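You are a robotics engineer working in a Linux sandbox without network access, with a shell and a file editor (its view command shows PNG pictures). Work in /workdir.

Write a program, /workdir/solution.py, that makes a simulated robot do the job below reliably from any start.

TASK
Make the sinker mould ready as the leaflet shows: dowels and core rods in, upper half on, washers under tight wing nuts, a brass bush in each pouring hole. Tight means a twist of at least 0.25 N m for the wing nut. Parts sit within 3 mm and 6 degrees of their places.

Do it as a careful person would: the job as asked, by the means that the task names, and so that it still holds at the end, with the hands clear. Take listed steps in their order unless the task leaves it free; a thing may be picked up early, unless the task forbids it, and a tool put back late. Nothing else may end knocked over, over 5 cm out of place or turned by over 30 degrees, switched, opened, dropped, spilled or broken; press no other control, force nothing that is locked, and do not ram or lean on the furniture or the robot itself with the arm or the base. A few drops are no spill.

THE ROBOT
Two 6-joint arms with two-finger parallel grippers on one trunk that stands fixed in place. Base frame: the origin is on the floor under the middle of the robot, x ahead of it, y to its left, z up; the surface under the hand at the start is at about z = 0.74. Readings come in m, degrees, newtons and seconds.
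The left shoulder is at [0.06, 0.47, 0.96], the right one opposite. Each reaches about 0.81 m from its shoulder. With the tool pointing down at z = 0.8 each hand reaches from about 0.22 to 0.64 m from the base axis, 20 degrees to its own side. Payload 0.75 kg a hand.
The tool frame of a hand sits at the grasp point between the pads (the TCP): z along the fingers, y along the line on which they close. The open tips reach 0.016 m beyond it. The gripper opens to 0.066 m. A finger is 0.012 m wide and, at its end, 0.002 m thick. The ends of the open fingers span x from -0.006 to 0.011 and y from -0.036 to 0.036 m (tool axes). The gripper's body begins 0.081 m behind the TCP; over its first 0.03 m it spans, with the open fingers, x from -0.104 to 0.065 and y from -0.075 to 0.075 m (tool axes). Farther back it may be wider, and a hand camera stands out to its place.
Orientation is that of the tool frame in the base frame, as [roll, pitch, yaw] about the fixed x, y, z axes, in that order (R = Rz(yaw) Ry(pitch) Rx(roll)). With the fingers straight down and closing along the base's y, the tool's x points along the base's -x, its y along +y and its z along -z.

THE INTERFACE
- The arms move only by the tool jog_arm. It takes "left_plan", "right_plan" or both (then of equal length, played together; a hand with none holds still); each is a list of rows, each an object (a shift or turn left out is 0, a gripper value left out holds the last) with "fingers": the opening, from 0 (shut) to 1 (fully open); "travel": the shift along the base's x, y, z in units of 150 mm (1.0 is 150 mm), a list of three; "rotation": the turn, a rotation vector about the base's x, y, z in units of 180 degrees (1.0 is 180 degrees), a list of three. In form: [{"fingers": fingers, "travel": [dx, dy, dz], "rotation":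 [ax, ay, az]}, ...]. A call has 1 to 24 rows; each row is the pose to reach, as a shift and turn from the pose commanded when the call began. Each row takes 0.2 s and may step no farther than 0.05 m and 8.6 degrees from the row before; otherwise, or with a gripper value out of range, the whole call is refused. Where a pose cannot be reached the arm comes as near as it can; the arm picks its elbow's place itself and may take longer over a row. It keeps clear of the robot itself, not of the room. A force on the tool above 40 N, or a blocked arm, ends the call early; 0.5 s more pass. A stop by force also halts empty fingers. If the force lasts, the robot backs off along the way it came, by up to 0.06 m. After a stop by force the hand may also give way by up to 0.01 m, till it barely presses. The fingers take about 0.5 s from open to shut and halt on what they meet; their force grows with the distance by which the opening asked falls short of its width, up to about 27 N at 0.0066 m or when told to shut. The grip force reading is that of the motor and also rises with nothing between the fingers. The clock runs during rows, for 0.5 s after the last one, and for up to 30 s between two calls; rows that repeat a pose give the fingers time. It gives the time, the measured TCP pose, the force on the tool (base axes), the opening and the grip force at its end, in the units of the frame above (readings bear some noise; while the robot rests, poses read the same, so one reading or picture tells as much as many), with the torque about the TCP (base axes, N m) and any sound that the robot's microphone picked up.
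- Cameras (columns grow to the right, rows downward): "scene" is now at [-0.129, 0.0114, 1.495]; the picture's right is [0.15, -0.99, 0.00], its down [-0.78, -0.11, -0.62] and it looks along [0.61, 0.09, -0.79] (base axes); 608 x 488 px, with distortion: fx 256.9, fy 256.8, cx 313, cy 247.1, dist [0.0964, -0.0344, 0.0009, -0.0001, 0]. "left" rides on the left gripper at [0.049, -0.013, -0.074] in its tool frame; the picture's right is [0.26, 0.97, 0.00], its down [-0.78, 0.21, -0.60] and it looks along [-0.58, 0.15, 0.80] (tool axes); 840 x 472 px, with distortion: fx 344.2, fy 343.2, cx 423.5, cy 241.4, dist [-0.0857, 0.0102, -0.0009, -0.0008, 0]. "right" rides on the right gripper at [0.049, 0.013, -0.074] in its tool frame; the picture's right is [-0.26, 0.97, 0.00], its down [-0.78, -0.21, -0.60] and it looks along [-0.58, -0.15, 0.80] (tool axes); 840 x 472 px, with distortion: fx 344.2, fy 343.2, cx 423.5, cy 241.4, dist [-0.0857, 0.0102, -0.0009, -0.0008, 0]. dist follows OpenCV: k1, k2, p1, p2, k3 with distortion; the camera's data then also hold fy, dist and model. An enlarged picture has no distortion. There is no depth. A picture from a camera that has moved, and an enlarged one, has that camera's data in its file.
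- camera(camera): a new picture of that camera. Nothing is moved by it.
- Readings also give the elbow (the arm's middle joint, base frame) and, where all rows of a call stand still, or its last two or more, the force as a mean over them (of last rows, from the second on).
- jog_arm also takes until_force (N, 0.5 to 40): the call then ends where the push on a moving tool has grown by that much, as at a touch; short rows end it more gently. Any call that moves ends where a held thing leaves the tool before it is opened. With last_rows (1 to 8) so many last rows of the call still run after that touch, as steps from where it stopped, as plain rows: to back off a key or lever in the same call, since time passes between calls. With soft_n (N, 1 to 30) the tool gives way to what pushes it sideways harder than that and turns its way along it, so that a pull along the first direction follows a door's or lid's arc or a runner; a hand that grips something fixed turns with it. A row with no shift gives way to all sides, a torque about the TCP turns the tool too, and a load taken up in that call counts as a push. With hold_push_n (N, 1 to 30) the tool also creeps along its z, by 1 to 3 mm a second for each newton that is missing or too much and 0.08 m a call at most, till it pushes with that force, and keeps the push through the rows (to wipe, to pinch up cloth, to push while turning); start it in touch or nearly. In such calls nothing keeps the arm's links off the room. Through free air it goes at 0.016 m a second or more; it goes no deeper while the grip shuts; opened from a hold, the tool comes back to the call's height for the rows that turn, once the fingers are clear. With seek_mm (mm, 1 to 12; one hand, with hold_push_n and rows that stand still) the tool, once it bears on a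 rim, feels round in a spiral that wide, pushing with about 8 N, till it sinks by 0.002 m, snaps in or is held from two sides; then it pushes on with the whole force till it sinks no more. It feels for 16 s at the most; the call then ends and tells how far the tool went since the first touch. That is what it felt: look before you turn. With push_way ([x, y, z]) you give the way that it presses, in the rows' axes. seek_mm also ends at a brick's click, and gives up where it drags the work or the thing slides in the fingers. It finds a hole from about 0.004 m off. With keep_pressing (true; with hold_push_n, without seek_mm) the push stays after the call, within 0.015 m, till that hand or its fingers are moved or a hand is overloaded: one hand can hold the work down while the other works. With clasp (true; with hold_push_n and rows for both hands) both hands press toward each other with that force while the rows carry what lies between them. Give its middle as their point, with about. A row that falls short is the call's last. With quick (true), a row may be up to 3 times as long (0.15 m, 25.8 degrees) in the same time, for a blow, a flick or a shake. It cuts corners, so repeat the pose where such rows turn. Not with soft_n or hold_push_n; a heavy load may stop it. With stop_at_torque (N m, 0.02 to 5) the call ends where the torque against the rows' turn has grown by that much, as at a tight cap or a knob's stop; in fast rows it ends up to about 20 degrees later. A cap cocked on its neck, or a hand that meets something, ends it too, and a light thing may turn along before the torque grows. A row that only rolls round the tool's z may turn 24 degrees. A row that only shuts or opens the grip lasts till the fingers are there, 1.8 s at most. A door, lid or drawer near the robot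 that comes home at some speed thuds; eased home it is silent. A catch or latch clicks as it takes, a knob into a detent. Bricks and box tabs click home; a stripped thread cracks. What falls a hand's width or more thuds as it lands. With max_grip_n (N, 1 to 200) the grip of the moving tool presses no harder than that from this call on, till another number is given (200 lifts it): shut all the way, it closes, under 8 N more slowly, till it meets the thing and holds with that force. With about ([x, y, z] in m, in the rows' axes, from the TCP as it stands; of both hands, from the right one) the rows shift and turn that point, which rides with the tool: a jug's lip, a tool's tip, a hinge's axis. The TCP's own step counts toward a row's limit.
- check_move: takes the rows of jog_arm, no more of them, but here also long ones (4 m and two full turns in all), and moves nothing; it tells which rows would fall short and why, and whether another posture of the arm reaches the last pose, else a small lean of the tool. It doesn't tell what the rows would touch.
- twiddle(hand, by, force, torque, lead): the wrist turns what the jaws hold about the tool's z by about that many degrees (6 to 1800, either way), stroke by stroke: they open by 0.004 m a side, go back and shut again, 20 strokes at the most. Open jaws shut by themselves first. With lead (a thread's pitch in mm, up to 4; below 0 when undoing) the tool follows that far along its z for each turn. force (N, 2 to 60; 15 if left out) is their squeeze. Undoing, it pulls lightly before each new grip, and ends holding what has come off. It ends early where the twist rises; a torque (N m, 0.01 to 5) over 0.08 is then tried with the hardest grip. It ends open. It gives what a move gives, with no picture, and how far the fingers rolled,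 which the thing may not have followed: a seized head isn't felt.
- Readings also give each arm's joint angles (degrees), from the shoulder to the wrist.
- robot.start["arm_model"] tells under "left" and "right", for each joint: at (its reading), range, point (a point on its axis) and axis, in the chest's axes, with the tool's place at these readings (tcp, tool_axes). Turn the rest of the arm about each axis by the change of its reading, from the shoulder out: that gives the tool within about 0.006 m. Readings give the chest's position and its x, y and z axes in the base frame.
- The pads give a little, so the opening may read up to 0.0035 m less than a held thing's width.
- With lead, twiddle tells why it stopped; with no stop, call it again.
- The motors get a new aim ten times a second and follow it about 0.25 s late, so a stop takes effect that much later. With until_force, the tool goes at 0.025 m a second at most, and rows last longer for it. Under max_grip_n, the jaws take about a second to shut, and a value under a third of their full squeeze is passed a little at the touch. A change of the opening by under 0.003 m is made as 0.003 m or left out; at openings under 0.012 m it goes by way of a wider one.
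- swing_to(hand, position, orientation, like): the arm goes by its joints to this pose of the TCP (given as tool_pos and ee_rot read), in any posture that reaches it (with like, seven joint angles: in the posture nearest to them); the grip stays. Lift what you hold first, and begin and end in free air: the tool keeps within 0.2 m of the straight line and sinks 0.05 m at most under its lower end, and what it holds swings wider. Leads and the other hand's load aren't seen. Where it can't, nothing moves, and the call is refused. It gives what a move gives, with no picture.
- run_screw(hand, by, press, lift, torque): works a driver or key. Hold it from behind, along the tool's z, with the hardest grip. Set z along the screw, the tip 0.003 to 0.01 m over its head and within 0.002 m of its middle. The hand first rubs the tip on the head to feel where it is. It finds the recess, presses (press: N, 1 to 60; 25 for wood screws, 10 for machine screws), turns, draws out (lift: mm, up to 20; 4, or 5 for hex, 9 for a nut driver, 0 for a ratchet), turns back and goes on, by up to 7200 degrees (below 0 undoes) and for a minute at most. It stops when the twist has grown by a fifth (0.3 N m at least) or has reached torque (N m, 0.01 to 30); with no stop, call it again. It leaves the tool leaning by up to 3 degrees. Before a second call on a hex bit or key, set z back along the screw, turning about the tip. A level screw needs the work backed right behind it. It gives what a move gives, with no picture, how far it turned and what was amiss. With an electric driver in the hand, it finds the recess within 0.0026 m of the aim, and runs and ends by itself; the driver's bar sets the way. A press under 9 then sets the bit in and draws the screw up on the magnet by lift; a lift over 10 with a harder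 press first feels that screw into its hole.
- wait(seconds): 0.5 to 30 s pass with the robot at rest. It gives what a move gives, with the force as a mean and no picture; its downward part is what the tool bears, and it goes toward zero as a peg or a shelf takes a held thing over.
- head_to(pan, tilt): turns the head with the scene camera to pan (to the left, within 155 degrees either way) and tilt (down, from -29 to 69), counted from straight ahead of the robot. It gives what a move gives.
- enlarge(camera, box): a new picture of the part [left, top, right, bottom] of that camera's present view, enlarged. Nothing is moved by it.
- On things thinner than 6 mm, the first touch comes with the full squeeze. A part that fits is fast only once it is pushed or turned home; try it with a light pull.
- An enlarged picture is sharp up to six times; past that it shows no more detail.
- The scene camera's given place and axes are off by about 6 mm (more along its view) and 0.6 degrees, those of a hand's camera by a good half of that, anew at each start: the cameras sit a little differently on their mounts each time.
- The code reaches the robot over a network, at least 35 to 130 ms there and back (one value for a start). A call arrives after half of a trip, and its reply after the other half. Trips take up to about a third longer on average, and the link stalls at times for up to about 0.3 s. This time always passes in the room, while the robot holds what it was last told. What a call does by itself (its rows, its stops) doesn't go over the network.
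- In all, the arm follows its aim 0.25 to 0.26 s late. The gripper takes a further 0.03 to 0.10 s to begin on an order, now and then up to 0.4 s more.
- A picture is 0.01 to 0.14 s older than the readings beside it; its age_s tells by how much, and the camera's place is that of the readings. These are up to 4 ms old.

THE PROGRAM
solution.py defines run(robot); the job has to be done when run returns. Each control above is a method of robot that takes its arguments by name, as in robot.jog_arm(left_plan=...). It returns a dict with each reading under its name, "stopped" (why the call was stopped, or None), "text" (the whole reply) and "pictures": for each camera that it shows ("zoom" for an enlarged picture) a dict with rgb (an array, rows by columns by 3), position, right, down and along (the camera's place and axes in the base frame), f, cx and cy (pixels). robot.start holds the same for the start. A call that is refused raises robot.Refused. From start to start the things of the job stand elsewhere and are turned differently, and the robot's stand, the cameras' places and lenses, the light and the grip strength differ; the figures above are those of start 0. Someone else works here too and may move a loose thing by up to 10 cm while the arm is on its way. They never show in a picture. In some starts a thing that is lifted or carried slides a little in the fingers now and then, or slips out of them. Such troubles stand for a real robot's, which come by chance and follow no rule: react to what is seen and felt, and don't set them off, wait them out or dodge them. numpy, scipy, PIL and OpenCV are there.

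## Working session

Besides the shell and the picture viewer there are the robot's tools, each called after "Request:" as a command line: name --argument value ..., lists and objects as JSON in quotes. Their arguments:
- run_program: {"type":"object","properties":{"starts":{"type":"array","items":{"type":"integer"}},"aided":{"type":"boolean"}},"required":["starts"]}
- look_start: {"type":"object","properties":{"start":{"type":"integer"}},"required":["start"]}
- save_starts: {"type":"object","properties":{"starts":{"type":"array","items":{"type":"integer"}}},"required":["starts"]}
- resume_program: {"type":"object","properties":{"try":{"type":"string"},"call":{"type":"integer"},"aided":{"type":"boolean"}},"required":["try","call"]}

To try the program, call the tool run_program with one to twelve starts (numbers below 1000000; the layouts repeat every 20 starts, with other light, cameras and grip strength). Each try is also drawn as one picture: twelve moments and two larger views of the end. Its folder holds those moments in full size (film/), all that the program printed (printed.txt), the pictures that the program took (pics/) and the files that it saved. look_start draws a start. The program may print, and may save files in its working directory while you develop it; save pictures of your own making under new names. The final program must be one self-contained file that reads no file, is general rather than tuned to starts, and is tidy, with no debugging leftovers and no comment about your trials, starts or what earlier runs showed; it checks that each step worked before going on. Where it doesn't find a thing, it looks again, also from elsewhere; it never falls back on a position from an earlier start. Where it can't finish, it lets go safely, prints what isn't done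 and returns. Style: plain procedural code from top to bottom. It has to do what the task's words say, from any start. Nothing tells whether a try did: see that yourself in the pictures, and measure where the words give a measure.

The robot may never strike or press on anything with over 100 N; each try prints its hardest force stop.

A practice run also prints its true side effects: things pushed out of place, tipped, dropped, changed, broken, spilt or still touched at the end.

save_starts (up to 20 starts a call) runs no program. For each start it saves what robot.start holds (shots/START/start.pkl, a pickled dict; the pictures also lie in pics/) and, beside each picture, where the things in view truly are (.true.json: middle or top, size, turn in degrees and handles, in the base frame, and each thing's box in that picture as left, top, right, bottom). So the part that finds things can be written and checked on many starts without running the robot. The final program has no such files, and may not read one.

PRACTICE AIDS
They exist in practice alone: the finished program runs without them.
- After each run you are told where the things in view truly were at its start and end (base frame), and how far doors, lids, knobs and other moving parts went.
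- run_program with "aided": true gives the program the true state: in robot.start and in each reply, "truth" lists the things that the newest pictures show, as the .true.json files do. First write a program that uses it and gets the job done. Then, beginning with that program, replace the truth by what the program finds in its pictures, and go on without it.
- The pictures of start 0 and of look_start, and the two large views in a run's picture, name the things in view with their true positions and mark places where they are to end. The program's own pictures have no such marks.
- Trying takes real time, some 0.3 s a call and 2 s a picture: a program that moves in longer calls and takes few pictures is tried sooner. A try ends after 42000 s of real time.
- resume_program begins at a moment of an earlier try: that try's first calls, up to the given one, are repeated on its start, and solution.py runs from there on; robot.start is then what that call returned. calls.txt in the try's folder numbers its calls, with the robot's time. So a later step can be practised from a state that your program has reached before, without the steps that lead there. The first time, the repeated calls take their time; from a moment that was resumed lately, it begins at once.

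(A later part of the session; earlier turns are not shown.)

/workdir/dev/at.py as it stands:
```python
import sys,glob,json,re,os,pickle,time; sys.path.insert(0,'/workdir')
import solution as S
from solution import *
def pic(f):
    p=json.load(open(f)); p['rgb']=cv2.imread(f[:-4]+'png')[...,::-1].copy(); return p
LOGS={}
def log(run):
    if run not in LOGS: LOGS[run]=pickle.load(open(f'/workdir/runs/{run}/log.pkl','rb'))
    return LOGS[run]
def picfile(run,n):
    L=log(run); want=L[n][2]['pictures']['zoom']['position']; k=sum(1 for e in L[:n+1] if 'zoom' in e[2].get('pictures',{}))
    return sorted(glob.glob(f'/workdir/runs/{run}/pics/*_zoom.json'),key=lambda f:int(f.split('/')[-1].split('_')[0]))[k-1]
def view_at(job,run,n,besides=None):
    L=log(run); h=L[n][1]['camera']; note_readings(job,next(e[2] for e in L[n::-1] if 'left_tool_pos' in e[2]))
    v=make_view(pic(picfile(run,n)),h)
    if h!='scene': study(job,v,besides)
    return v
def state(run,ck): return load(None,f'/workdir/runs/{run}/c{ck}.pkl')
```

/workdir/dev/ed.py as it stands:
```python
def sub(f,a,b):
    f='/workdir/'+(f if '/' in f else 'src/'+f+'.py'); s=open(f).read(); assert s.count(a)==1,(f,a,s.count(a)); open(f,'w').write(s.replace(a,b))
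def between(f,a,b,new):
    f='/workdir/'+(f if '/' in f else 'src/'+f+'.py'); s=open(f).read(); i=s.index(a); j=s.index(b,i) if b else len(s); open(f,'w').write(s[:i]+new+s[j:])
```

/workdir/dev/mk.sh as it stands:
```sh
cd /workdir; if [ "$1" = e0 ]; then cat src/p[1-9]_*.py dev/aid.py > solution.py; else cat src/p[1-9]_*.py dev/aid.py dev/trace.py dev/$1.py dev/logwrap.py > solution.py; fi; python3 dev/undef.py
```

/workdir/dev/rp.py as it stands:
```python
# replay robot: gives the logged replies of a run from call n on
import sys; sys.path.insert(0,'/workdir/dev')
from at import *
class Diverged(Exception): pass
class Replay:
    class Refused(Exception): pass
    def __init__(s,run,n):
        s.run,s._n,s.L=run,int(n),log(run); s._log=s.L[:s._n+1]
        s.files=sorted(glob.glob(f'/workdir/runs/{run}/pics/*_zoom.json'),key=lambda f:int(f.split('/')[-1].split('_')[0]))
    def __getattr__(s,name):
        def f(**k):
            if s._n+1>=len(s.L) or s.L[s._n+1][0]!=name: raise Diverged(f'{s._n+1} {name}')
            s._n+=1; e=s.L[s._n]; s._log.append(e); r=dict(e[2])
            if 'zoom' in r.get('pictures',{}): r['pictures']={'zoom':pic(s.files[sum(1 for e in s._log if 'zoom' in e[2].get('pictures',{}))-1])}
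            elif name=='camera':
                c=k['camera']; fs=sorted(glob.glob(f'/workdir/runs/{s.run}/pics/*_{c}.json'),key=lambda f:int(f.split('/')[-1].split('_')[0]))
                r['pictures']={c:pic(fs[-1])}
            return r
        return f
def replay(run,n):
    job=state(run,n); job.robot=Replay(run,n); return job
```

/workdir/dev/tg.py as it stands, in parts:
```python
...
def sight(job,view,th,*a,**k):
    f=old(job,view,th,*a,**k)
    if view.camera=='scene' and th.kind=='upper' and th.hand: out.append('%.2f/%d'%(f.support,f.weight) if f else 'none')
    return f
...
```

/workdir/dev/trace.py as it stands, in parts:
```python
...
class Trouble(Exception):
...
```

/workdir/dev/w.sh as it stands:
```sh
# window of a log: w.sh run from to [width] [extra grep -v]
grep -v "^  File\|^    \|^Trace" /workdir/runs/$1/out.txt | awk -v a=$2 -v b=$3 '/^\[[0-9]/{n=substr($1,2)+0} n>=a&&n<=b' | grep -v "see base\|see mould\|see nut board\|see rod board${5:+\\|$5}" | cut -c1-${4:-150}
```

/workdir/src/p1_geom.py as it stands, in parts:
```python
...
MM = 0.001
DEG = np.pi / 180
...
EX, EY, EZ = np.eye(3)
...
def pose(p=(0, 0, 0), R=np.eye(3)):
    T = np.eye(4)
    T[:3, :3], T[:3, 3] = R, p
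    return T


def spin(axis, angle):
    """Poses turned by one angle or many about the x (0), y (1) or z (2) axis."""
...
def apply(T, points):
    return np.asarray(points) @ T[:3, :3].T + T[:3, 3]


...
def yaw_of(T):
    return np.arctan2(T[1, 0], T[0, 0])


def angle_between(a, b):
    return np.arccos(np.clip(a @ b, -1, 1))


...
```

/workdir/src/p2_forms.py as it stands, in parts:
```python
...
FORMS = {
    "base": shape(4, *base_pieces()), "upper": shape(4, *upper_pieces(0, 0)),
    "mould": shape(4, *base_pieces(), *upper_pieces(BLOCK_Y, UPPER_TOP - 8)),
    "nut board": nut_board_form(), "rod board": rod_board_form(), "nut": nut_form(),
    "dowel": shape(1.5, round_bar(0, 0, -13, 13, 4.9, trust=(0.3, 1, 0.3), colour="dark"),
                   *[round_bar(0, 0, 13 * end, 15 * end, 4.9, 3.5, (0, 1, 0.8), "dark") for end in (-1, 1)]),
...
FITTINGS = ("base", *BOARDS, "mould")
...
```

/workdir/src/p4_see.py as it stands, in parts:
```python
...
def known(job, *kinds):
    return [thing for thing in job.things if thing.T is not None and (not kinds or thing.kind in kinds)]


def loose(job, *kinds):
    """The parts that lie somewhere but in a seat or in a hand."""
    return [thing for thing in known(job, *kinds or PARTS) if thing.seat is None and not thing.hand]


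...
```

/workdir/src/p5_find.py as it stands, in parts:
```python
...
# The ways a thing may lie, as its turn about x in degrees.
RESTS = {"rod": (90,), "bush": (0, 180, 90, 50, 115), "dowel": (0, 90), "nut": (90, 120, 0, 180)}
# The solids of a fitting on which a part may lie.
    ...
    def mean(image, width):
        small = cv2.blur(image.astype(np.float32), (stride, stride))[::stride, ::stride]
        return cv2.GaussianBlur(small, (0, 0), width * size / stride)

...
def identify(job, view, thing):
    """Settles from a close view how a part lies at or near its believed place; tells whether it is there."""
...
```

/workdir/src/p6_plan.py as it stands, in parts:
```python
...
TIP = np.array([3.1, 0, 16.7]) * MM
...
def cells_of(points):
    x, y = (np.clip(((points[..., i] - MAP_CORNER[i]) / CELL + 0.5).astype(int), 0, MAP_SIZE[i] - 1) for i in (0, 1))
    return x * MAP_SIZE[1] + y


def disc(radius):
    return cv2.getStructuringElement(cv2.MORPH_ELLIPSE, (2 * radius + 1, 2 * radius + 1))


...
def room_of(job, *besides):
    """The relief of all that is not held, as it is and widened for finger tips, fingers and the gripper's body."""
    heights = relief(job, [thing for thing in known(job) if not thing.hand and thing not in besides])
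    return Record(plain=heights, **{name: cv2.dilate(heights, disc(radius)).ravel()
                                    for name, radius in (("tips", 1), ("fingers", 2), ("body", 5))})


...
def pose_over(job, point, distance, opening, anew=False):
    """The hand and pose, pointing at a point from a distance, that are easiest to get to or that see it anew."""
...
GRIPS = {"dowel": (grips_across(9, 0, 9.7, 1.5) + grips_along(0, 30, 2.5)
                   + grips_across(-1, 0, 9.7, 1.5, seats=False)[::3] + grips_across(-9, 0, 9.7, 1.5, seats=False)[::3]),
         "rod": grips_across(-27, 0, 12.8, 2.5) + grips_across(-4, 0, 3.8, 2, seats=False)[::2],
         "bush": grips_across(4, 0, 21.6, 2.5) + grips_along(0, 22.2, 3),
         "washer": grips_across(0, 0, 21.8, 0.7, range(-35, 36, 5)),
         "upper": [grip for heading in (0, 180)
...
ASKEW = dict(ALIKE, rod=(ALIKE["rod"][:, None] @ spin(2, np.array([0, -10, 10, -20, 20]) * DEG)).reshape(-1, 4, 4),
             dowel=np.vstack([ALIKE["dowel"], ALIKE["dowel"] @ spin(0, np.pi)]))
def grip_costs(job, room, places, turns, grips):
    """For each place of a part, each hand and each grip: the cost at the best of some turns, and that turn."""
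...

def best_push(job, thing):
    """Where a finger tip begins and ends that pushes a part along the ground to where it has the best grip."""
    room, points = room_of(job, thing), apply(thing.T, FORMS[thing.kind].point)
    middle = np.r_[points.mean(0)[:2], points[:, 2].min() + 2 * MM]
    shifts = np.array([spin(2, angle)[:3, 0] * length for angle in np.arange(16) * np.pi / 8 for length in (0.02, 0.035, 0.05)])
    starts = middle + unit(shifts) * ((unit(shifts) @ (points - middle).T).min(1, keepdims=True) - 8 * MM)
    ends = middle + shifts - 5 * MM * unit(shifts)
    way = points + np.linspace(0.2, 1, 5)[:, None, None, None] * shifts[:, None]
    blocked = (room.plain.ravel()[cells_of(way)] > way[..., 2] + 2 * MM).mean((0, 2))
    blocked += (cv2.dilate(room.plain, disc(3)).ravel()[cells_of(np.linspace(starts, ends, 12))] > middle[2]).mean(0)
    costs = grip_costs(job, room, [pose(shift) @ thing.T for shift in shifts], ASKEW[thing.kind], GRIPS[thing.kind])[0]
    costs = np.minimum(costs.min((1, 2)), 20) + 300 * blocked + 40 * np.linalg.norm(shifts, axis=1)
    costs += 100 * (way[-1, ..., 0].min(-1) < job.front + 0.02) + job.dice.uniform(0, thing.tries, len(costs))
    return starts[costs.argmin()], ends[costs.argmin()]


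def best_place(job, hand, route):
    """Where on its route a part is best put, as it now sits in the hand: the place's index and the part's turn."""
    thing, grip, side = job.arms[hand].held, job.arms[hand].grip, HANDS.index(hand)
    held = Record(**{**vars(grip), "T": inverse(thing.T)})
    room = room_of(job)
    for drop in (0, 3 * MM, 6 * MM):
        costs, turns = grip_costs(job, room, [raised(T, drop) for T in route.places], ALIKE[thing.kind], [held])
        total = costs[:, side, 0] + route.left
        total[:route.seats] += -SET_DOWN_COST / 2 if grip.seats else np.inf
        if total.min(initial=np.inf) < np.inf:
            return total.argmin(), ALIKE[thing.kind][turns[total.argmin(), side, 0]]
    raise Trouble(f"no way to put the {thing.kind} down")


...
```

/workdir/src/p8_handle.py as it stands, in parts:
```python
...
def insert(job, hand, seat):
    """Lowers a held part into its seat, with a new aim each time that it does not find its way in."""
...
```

View /workdir/m.png

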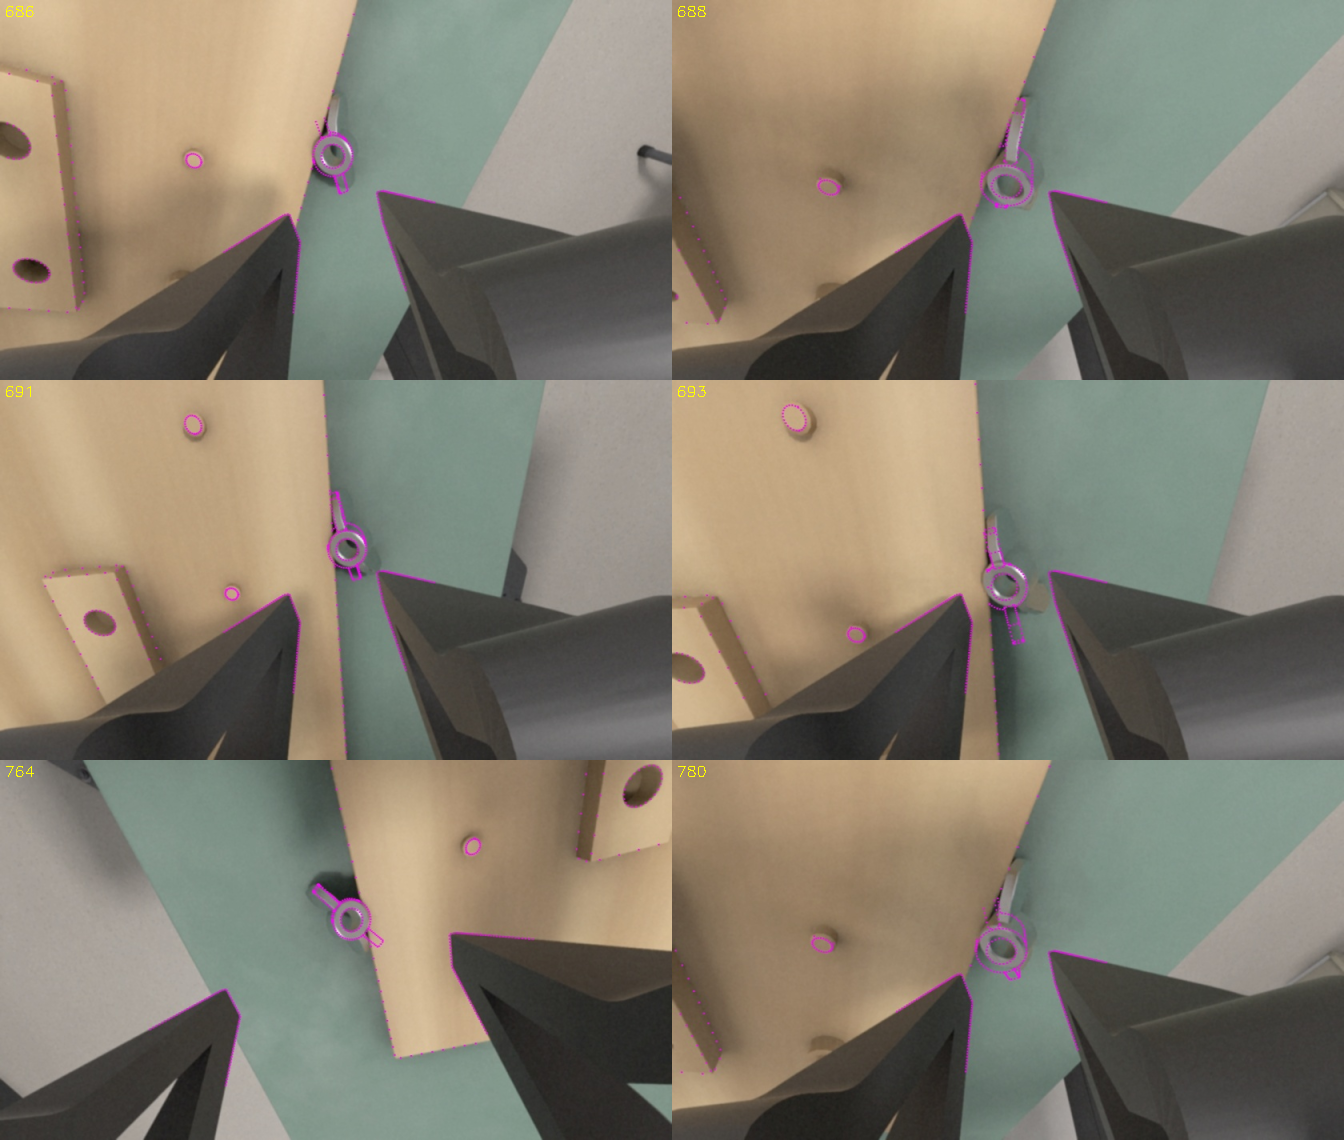

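```bash
cd /workdir; python3 - <<'E'
import sys; sys.path.insert(0,'dev')
from ed import *
between('p6_plan','def best_push','def best_place','''def best_push(job, thing):
    """Where a finger tip begins and ends that pushes a part to where it has the best grip, as low as there is room."""
    room, points = room_of(job, thing), apply(thing.T, FORMS[thing.kind].point)
    middle, low, high = points.mean(0), points[:, 2].min(), points[:, 2].max()
    beside = min(known(job, *FITTINGS), key=lambda other: np.linalg.norm(other.T[:3, 3] - middle))
    ways = np.repeat(spin(2, yaw_of(beside.T) + np.arange(16) * np.pi / 8)[:, :3, 0], 3, 0)
    shifts = ways * np.tile([0.02, 0.035, 0.05], 16)[:, None]
    starts = middle + ways * ((ways @ (points - middle).T).min(1, keepdims=True) - 8 * MM)
    ends = middle + shifts - 5 * MM * ways
    ground = cv2.dilate(room.plain, disc(3)).ravel()[cells_of(np.linspace(starts, ends, 20))].max(0)
    starts[:, 2] = ends[:, 2] = level = np.maximum(ground + 1.5 * MM, low + 2 * MM)
    passed = points + np.linspace(0.2, 1, 5)[:, None, None, None] * shifts[:, None]
    blocked = (room.plain.ravel()[cells_of(passed)] > passed[..., 2] + 2 * MM).mean((0, 2))
    costs = grip_costs(job, room, [pose(shift) @ thing.T for shift in shifts], ASKEW[thing.kind], GRIPS[thing.kind])[0]
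    costs = np.minimum(costs.min((1, 2)), 20) + 300 * blocked + 40 * np.linalg.norm(shifts, axis=1)
    costs += 5 * (level - low) / (high - low) + 5 * np.maximum(level + 4 * MM - high, 0) / MM
    costs += 100 * (passed[-1, ..., 0].min(-1) < job.front + 0.02) + job.dice.uniform(0, thing.tries, len(costs))
    for i in np.argsort(costs):
        if pose_over(job, starts[i], TIP[2], 0)[0]:
            return starts[i], ends[i]
    raise Trouble(f"no finger gets at the {thing.kind}")


''')
sub('p5_find','"nut": (90, 120, 0, 180)}','"nut": (90, 120, 150, 180, 0)}')
E
bash dev/mk.sh e0; cat > dev/tp.py <<'E'
from rp import *
for run,n in [('045_start231',708),('045_start231',683),('044_start211',676),('044_start191',689),('044_start183',208)]:
    try: job=state(run,n)
    except Exception as e: print(run,n,e); continue
    th=loose(job,'nut' if '183' not in run else 'dowel')[0]; t=time.time()
    for k in range(3):
        a,b=best_push(job,th); th.tries+=1
        print(run,n,(th.T[:3,3]*1e3).round(),round(angle_between(th.T[:3,2],EZ)/DEG),(a*1e3).round(),(b*1e3).round(),round(time.time()-t,1))
job=state('045_start231',683); th=loose(job,'nut')[0]
for n in (686,688,691,693,764,778,780):
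    job=state('045_start231',683 if n<700 else 775); th=loose(job,'nut')[0]
    v=view_at(job,'045_start231',n,th); r=identify(job,v,th); print(n,r,(th.T[:3,3]*1e3).round(),round(angle_between(th.T[:3,2],EZ)/DEG),round(yaw_of(th.T)/DEG),sight(job,v,th).support.round(2))
E
cd dev; python3 tp.py
```

```text
045_start231 708 [ 368. -371.  750.] 16 [ 386. -389.  753.] [ 347. -349.  753.] 0.2
045_start231 708 [ 368. -371.  750.] 16 [ 381. -357.  753.] [ 357. -381.  753.] 0.3
045_start231 708 [ 368. -371.  750.] 16 [ 386. -389.  753.] [ 357. -359.  753.] 0.5
045_start231 683 [ 367. -376.  750.] 166 [ 384. -369.  753.] [ 340. -387.  753.] 0.1
045_start231 683 [ 367. -376.  750.] 166 [ 387. -376.  753.] [ 338. -375.  753.] 0.2
045_start231 683 [ 367. -376.  750.] 166 [ 384. -369.  753.] [ 340. -387.  753.] 0.3
044_start211 676 [ 366. -376.  749.] 154 [ 384. -369.  753.] [ 353. -381.  753.] 0.1
044_start211 676 [ 366. -376.  749.] 154 [ 384. -369.  753.] [ 339. -386.  753.] 0.2
044_start211 676 [ 366. -376.  749.] 154 [ 377. -401.  753.] [ 356. -347.  753.] 0.4
044_start191 689 [ 362. -376.  750.] 151 [ 381. -375.  753.] [ 348. -375.  753.] 0.1
044_start191 689 [ 362. -376.  750.] 151 [ 383. -384.  753.] [ 349. -369.  753.] 0.2
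044_start191 689 [ 362. -376.  750.] 151 [ 380. -368.  753.] [ 349. -381.  753.] 0.4
044_start183 208 [ 665. -293.  737.] 88 [ 659. -277.  742.] [ 671. -306.  742.] 0.4
044_start183 208 [ 665. -293.  737.] 88 [ 665. -306.  742.] [ 665. -278.  742.] 0.9
044_start183 208 [ 665. -293.  737.] 88 [ 650. -308.  742.] [ 676. -282.  742.] 1.4
686 True [ 367. -376.  750.] 168 106 0.68
688 True [ 368. -375.  749.] 171 102 0.54
691 True [ 367. -375.  749.] 167 -72 0.62
693 True [ 368. -371.  750.] 15 102 0.56
764 True [ 366. -376.  750.] 150 -64 0.75
778 True [ 369. -375.  749.] 165 -73 0.7
780 True [ 370. -375.  749.] 171 102 0.59
```

```bash
cd /workdir; bash dev/w.sh 045_start221 75 400 200 "see finger\|jaws\|misfit\|inspect\|see dowel\|see bush\|see rod" | head -70; bash dev/w.sh 045_start223 410 440 250 "see finger\|misfit\|inspect"
```

```text
[86] SET DOWN [390.0, 210.0, 750.8] [0. 1. 0.] q [-37.  33. 103.  -3.  44.  -7.]
[98] DRAG left -1 3 tool z [ 0.  0. -1.] to [468.88  21.32 -12.33]
[111]   base at [472.9, 20.7] -11.5
[111] DRAG left -1 3 tool z [ 0.  0. -1.] to [468.27  40.41 -17.64]
[123]   base at [473.6, 38.6] -17.4
[123] DRAG left 1 11 tool z [ 0.64  0.   -0.77] to [476.53 106.98   5.61]
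[142]   base at [473.6, 115.0] 2.6
[142] DRAG left -1 11 tool z [ 0.  0. -1.] to [470.82  45.88  25.17]
[161]   base at [472.5, 49.8] 26.7
[161] DRAG left 1 2 tool z [ 0.5   0.   -0.87] to [467.33  61.1   30.98]
[173]   base at [466.4, 62.3] 31.1
[173] DRAG left -1 2 tool z [ 0.  0. -1.] to [473.38  52.13  35.36]
[185]   base at [473.2, 52.1] 35.9
[185] DRAG right -1 3 tool z [ 0.17  0.   -0.98] to [462.07  29.4   39.82]
[201]   base at [467.6, 30.7] 40.6
[201] DRAG right -1 3 tool z [ 0.  0. -1.] to [484.6   53.17  38.38]
!! the right arm stopped: stopped in row 3 (right hand): the force on the tool passed its limit at 40 N (the readings are from after the stop); the commanded pose is now the measured one
[212]   base at [469.8, 34.4] 40.0
[212] DRAG right -1 4 tool z [ 0.  0. -1.] to [496.18  26.61  48.14]
[227]   base at [495.6, 22.9] 48.8
[227] DRAG right -1 5 tool z [ 0.17  0.   -0.98] to [470.88  42.17  38.2 ]
[240]   base at [472.9, 40.6] 39.6
[240] DRAG left 1 2 tool z [ 0.5   0.   -0.87] to [464.86  49.91  43.84]
[253]   base at [465.4, 50.9] 44.0
[253] DRAG right -1 4 tool z [ 0.17  0.   -0.98] to [476.27  27.92  52.07]
[268]   base at [480.6, 28.2] 53.4
[268] DRAG left 1 7 tool z [-0.  0. -1.] to [437.48  37.56  67.64]
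[285]   base at [440.3, 40.4] 69.0
[297]   see upper  0.84 w315 [0.0, -0.0, -0.1, 0.0, 0.0, -0.0] err[-6.1, 2.7, 0.4] tilt 0/0
[297] SURVEY doubts [] rss 333
[297] PICK dowel#3 [455.2, -223.7, 767.4] up [-0.0, 0.02, 1.0] right grip 37 cost 0.2/0.0
[309] INSERT [-89.0, 33.0, 32.0]
!! the dowel is not seen in the hand
[337] CLEAR
[340] SET DOWN [510.0, -240.0, 767.0] [0. 0. 1.] q [28. 43. 77. -2. 58.  0.]
[362]   see upper  0.84 w314 [0.0, -0.0, -0.1, 0.0, 0.0, 0.0] err[-5.8, 2.8, 0.4] tilt 0/0
[362] SURVEY doubts [] rss 333
[364] PICK dowel#4 [673.0, -314.5, 755.1] up [0.0, -0.0, 1.0] right grip 32 cost 1.6/0.7
[376] INSERT [-89.0, 33.0, 32.0]
[397] SEATED dowel#4 [-0.2, 0.3, 0.5] 0.3
[397] PICK dowel#3 [517.9, -256.2, 757.1] up [-0.0, 1.0, 0.02] right grip 54 cost 10.4/0.4
[410]   see rod  0.83 w105 [-0.0, 0.1, 0.2, -0.3, -0.1, -0.3] err[-4.2, 1.1, 0.2] tilt 90/1
[410] SEATED rod#6 [-0.1, -0.0, 0.2] 0.3
[410]   see rod  0.82 w85 [-1.5, -0.1, -0.2, 0.4, -0.0, 0.1] err[-4.4, 0.9, -0.2] tilt 90/1
[410] SEATED rod#8 [0.1, -1.5, -0.2] 0.1
[410]   see rod  0.80 w57 [-0.4, -0.2, 0.0, 0.7, -0.0, 0.8] err[-4.1, 0.8, 0.0] tilt 90/1
[410] SEATED rod#7 [0.2, -0.4, 0.0] 0.8
[410]   see rod  0.84 w22 [-0.4, -0.1, -0.0, -0.0, -0.1, -0.2] err[-4.9, 0.9, -0.0] tilt 90/1
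[410] SEATED rod#5 [0.1, -0.4, -0.0] 0.2
[410]   see rod  NOT SEEN [0.0, 0.0, 0.0, 0.0, 0.0, 0.0] err[-3.2, 1.0, 0.0] tilt 90/1
[412]   see rod  0.82 w112 [-1.1, -0.1, 0.3, 1.3, -0.7, -0.0] err[-4.2, 0.8, 0.3] tilt 89/1
[412] SEATED rod#9 [0.2, -1.1, 0.3] 0.7
[412] PICK upper#10 [600.4, -224.7, 760.4] up [0.0, 0.01, 1.0] right grip 11 cost 2.9/1.4
[416]   see upper  0.83 w148 [-0.3, 0.1, 0.2, -0.0, 0.5, -0.0] err[-4.9, 0.4, 0.6] tilt 0/0
[418]   see upper  0.80 w104 [0.0, -0.1, -0.1, 0.0, 0.1, 0.0] err[-4.9, 0.3, 0.5] tilt 0/0
[419]   jaws 62.0 -> 61.4 N 0.0
[425]   jaws 0.0 -> 52.2 N 33.2
[427]   see upper held 0.80 w91 [0.2, -0.1, 0.0, 1.6, 0.9, -0.0] err[-4.2, -0.1, 1.0] tilt 3/4
[427] INSERT [0.0, 18.0, 40.0]
!! the right arm stopped: stopped in row 4 (right hand): the arm was blocked; the commanded pose is now the measured one
[428] CLEAR
[431]   see upper held 0.80 w91 [-0.0, -0.0, 0.0, 0.1, 0.0, 0.1] err[-4.8, 0.8, 0.7] tilt 7/7
[431] SET DOWN [470.0, -470.0, 748.0] [0. 0. 1.] q [-0. 47. 80.  0. 75. -0.]
[436]   see upper held 0.82 w92 [0.0, 0.0, -0.1, -0.2, -0.0, -0.1] err[-5.3, 0.3, -0.0] tilt 0/0
```

```bash
cd /workdir; ls; ls dev src runs | head -150; wc -l src/*.py; cat dev/mk.sh; cat dev/e6.py
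```

```text
bench
data
dev
m.png
pics
runs
shots
show_true.py
solution.py
src
src_bak18
src_bak32
src_bak33
src_bak36
src_bak37
src_bak41
src_bak42
src_bak43
src_bak44
src_bak45
start0
dev:
aid.py
all.sh
an1.py
an2.py
an3.py
an4.py
an5.py
an6.py
at.py
ba.py
ba2.py
ba_all.sh
bench.py
bench.sh
bench_make.py
cal.py
cal2.py
col.py
col2.py
crops.py
dbg.py
dims.json
dims.py
dp.py
dr.py
e0.py
e1.py
e10.py
e11.py
e12.py
e13.py
e2.py
e3.py
e4.py
e5.py
e6.py
e7.py
e8.py
e9.py
ed.py
exp1.py
exp2.py
exp3.py
exp4.py
exp5.py
fing.json
fing.py
ft.py
grip.py
ins.py
jl.py
kerr.py
kfit.py
kin.py
lab.py
logwrap.py
m.py
mem.py
mk.sh
mnt.py
mock.py
mocks.sh
mount.pkl
mv.py
ns.py
nutfit.py
nutfit2.py
nuts.py
nuts0.pkl
o.sh
p_geom.py
raw.py
rb.py
rd.py
replay.py
res.py
rows.py
rp.py
rs.py
s.py
s.sh
sag.py
sag2.py
seated.py
sl.py
st.py
stuck.py
su.py
sup.py
sz.py
t1.py
t2.py
t3.py
t4.py
t5.py
t6.py
t7.py
t8.py
tb.py
tg.py
tk.py
tp.py
trace.py
tri.py
undef.py
util.py
w.sh
zb.py

runs:
002_start0
003_start1
003_start11
003_start16
003_start18
003_start2
003_start3
003_start4
003_start5
003_start6
003_start8
005_start23
005_start3
005_start43
005_start63
006_start2
006_start22
007_start2
008_start0
008_start1
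008_start10
008_start11
008_start15
008_start18
008_start3
008_start9
009_start2
010_start2
011_start0
012_start0
013_start0
014_start22
014_start24
014_start25
014_start26
014_start27
014_start28
014_start32
014_start33
   167 src/p1_geom.py
   100 src/p2_forms.py
   121 src/p3_arm.py
   368 src/p4_see.py
   445 src/p5_find.py
   434 src/p6_plan.py
   176 src/p7_move.py
   534 src/p8_handle.py
   359 src/p9_job.py
  2704 total
cd /workdir; if [ "$1" = e0 ]; then cat src/p[1-9]_*.py dev/aid.py > solution.py; else cat src/p[1-9]_*.py dev/aid.py dev/trace.py dev/$1.py dev/logwrap.py > solution.py; fi; python3 dev/undef.py
MOST_IDLE=4
```

```bash
cd /workdir; cat dev/trace.py; cat dev/aid.py | head -60; cat dev/logwrap.py; df -h /workdir | tail -1; du -sh runs; wc -c src/*.py
```

```text
# ---- tracing
PEND=[]; TRUTH=[]
def flush(job):
    while PEND: v,n=PEND.pop(); overlay(job,v,f'v{n}')
def wrap(name):
    def deco(f):
        old=globals()[name]; globals()[name]=lambda *a,**k: f(old,*a,**k)
    return deco
def P(job,*a): print(f'[{_n(job)}]',*a)
def mm(v): return np.round(np.asarray(v)*1e3,1).tolist()
def ck(job): flush(job); save(job,f'c{_n(job)}')
def terr(job,th):
    if th.T is None: return ''
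    L=job.robot._log; T=place_of(job,th); tr=next((e[2]['truth'] for e in L[::-1] if 'truth' in e[2]),[])
    c=[(np.array(t['centre'])-(th.kind in('base','mould'))*.03*EZ,t['tilt']) for t in tr if NAMES.get(t['name'])==th.kind.replace('mould','base')]
    if not c: return f'tilt {angle_between(T[:3,2],EZ)/DEG:.0f}'
    p,tilt=min(c,key=lambda x:np.linalg.norm(x[0]-T[:3,3]))
    return f'err{mm(T[:3,3]-p)} tilt {angle_between(T[:3,2],EZ)/DEG:.0f}/{tilt:.0f}'
def nm(job,th): return f'{th.kind}#{job.things.index(th)}'
@wrap('look')
def _(old,job,hand,*a):
    flush(job); v=old(job,hand,*a); PEND.append((v,_n(job))); return v
@wrap('calibrate')
def _(old,job): old(job); P(job,'CALIBRATED',[(t.kind,terr(job,t)) for t in known(job,'base','upper')],(job.error[ZEROS['left']]/DEG).round(1),(job.error[ZEROS['right']]/DEG).round(1))
@wrap('glance')
def _(old,job,p):
    flush(job); v=old(job,p); PEND.append((v,_n(job))); return v
@wrap('send')
def _(old,job,*a,**k): flush(job); return old(job,*a,**k)
@wrap('swing')
def _(old,job,*a,**k): flush(job); return old(job,*a,**k)
@wrap('follow_up')
def _(old,job,view,th,*a):
    T0=th.T; f=old(job,view,th,*a)
    P(job,'  see',th.kind,'held' if th.hand else '',f'{f.support:.2f} w{f.weight:.0f}' if f else 'NOT SEEN',np.round(gap(th.T,T0)*U6,1).tolist(),terr(job,th)); return f
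@wrap('inspect')
def _(old,job,th):
    T0=th.T; old(job,th); P(job,'inspect' if th.sure else '!inspect',nm(job,th),th.sure,mm(T0[:3,3]),mm((th.T-T0)[:3,3]) if th.T is not None else None,terr(job,th))
@wrap('discover')
def _(old,job,view):
    m=missing(job); old(job,view)
    if m and len(m)<20: P(job,'discover',view.camera,[(nm(job,t),mm(t.T[:3,3])) if t.T is not None else nm(job,t) for t in m])
    elif m: P(job,'discover first, missing',[nm(job,t) for t in missing(job)])
@wrap('survey')
def _(old,job):
    ck(job); s=[t for t in loose(job) if t.sure]; old(job); import resource as R_; P(job,'SURVEY doubts',[nm(job,t) for t in s if not t.sure],'rss',R_.getrusage(R_.RUSAGE_SELF).ru_maxrss>>10); overlay(job,job.scene,f'v{_n(job)}')
@wrap('pick_up')
def _(old,job,m,route):
    P(job,'PICK',nm(job,m.thing),mm(m.thing.T[:3,3]),'up',m.thing.T[2,:3].round(2).tolist(),m.hand,'grip',[g is m.grip for g in GRIPS[m.thing.kind]].index(True),f'cost {m.cost:.1f}/{m.effort:.1f}')
    return old(job,m,route)
@wrap('set_jaws')
def _(old,job,hand,o): old(job,hand,o); P(job,'  jaws',round(o*1e3,1),'->',round(job.arms[hand].opening*1e3,1),'N',job.robot._log[-1][2][hand+'_finger_force'])
@wrap('misfit')
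def _(old,job,th,goal):
    r=old(job,th,goal); P(job,'  misfit',mm(r),'F',job.arms[th.hand].force if th.hand else ''); return r
@wrap('set_down')
def _(old,job,hand,route,i,turned):
    goal=route.places[i]@turned
    P(job,'SET DOWN',mm(goal[:3,3]),goal[2,:3].round(1),'q',(readings_for(job,hand,goal@inverse(job.arms[hand].held.T))[0]/DEG).round()); return old(job,hand,route,i,turned)
@wrap('insert')
def _(old,job,hand,seat): P(job,'INSERT',mm(seat[:3,3])); return old(job,hand,seat)
@wrap('note_seat')
def _(old,job,th,seats):
    L=inverse(job.base.T)@th.T; seat=min(seats,key=lambda s:np.linalg.norm((s-L)[:3,3]))
    r=old(job,th,seats)
    if np.linalg.norm((L-seat)[:3,3])<.015 and th.sure: P(job,'SEATED' if r else '!UNSEATED',nm(job,th),np.round(gap(L,seat)*U6,1)[:3].tolist(),round(angle_between(L[:3,2],seat[:3,2])/DEG,1)); return r
@wrap('move_part')
def _(old,job,*a): ck(job); return old(job,*a)
@wrap('run_down')
def _(old,job,*a): ck(job); return old(job,*a)
@wrap('clear_hands')
def _(old,job): ck(job); P(job,'CLEAR'); return old(job)
@wrap('forget')
def _(old,job): print('!FORGET') if hasattr(job,'P') else 0; return old(job)
@wrap('on_stud')
def _(old,job,hand,nut,**k):
    y=yaw_of(nut.T); r=old(job,hand,nut,**k); P(job,'  on stud %.1f yaw %.0f (%.0f)'%(r/MM,yaw_of(nut.T)/DEG,y/DEG),terr(job,nut)); return r
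@wrap('tighten')
def _(old,job,hand):
    n=len(job.robot._log); r=old(job,hand); P(job,'TIGHTEN',r,[e[2][hand+'_moment'][2] for e in job.robot._log[n:]]); return r
@wrap('drag')
def _(old,job,s):
    ck(job); P(job,'DRAG',s.hand,s.end,len(s.states),'tool z',s.grip[:3,2].round(2),'to',s.states[-1]*[1e3,1e3,1/DEG]); old(job,s)
    P(job,'  base at',mm(job.base.T[:2,3]),round(yaw_of(job.base.T)/DEG,1))
class Trouble(Exception):
    def __str__(s): return '!! '+s.args[0]
@wrap('has_caught')
def _(old,job,hand):
    T=tool_of(job,hand); F=job.arms[hand].force; r=old(job,hand); P(job,'CAUGHT' if r else '!NOT CAUGHT',mm((tool_of(job,hand)-T)[:3,3]),F,job.arms[hand].force); return r
@wrap('keep_above_ground')
def _(old,job,th):
    T=th.T; old(job,th)
    if th.T is not T: P(job,'  raised',nm(job,th),mm((th.T-T)[:3,3]),terr(job,th))
@wrap('lay_down')
def _(old,job,hand): P(job,'!LAY DOWN'); old(job,hand)
@wrap('push_aside')
def _(old,job,th): P(job,'PUSH',nm(job,th)); old(job,th)

# ---- practice helpers
np.set_printoptions(precision=2,suppress=True,linewidth=200)
import pickle,time,os
U6=np.repeat([1e3,1/DEG],3)
NAMES={'sinker mould base':'base','core rod':'rod','brass sprue bush':'bush','upper mould half':'upper','steel dowel':'dowel','thick washer':'washer','wing nut':'nut'}
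def ori(p,yaw=0,tilt=0): return pose(p)@spin(2,yaw*DEG)@spin(1,tilt*DEG)@DOWN
class _P(pickle.Pickler):
    def persistent_id(s,o): return 'R' if o is Record else None
class _U(pickle.Unpickler):
    def persistent_load(s,i): return Record
def _n(job): return getattr(job.robot,'_n',0)
def save(job,name):
    r,v=job.robot,getattr(job,'scene',None); job.robot=None
    if v is not None:
        if not hasattr(v,'file'): v.file=f'scene{getattr(r,"_n",0)}.jpg'; cv2.imwrite(v.file,v.smooth.astype(np.uint8),[1,97]); v.dir=os.getcwd()
        job.scene=Record(**{k:x for k,x in vars(v).items() if k not in('smooth','level','edges','colours')})
    _P(open(name+'.pkl','wb')).dump(job); job.robot,job.scene=r,v
def load(robot,f):
    job=_U(open(f,'rb')).load(); job.robot=robot; v=getattr(job,'scene',None)
    if v is not None:
        import glob
        g=[x for x in [os.path.dirname(f)+'/'+v.file]+sorted(glob.glob('/workdir/runs/*_'+os.path.dirname(f).split('_')[-1]+'/'+v.file))[::-1] if os.path.exists(x)]
        v.smooth=cv2.imread(g[0]).astype(np.float32); v.level=cv2.GaussianBlur(v.smooth,(0,0),5); v.edges=v.colours=None; v.screens=[]
    return job
def overlay(job,view,name):
    aim_view(job,view); im=cv2.LUT(view.smooth.astype(np.uint8),(255*(np.arange(256)/255)**.7).astype(np.uint8))
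    for th in known(job)+(fingers_of(job,view.camera) if view.camera!='scene' else []):
        for u,v in outline(view,FORMS[th.kind],place_of(job,th),blockers_for(job,view,th))[2]: cv2.circle(im,(int(u*16),int(v*16)),8,(255,0,255),-1,cv2.LINE_AA,4)
    cv2.imwrite(name+'.jpg',im[...,::-1])

class _Logged:
    def __init__(s, robot):
        s._r = robot; s.start = robot.start; s.Refused = robot.Refused; s._log = []; s._n = 0
        s._add('start', {}, robot.start)
    def _add(s, n, k, r):
        d = {a: b for a, b in r.items() if a != 'pictures'}
        d['pictures'] = {c: {a: b for a, b in p.items() if a != 'rgb'} for c, p in r.get('pictures', {}).items()}
        s._log.append((n, k, d))
    def note(s, **k): s._log.append(('note', k, {}))
    def __getattr__(s, n):
        def f(**k):
            r = getattr(s._r, n)(**k); s._n += 1; s._add(n, k, r); return r
        return f
_run = run
def run(robot):
    import pickle, sys, traceback, contextlib
    w = _Logged(robot)
    with open('out.txt', 'w', buffering=1) as f, contextlib.redirect_stdout(f):
        try: _run(w)
        except Exception: traceback.print_exc(file=f)
        finally: pickle.dump(w._log, open('log.pkl', 'wb'))
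/dev/vda        252G   20G   63G  24% /
16G	runs
  5804 src/p1_geom.py
  5997 src/p2_forms.py
  5460 src/p3_arm.py
 17379 src/p4_see.py
 23950 src/p5_find.py
 24262 src/p6_plan.py
  8057 src/p7_move.py
 24451 src/p8_handle.py
 15268 src/p9_job.py
130628 total
```

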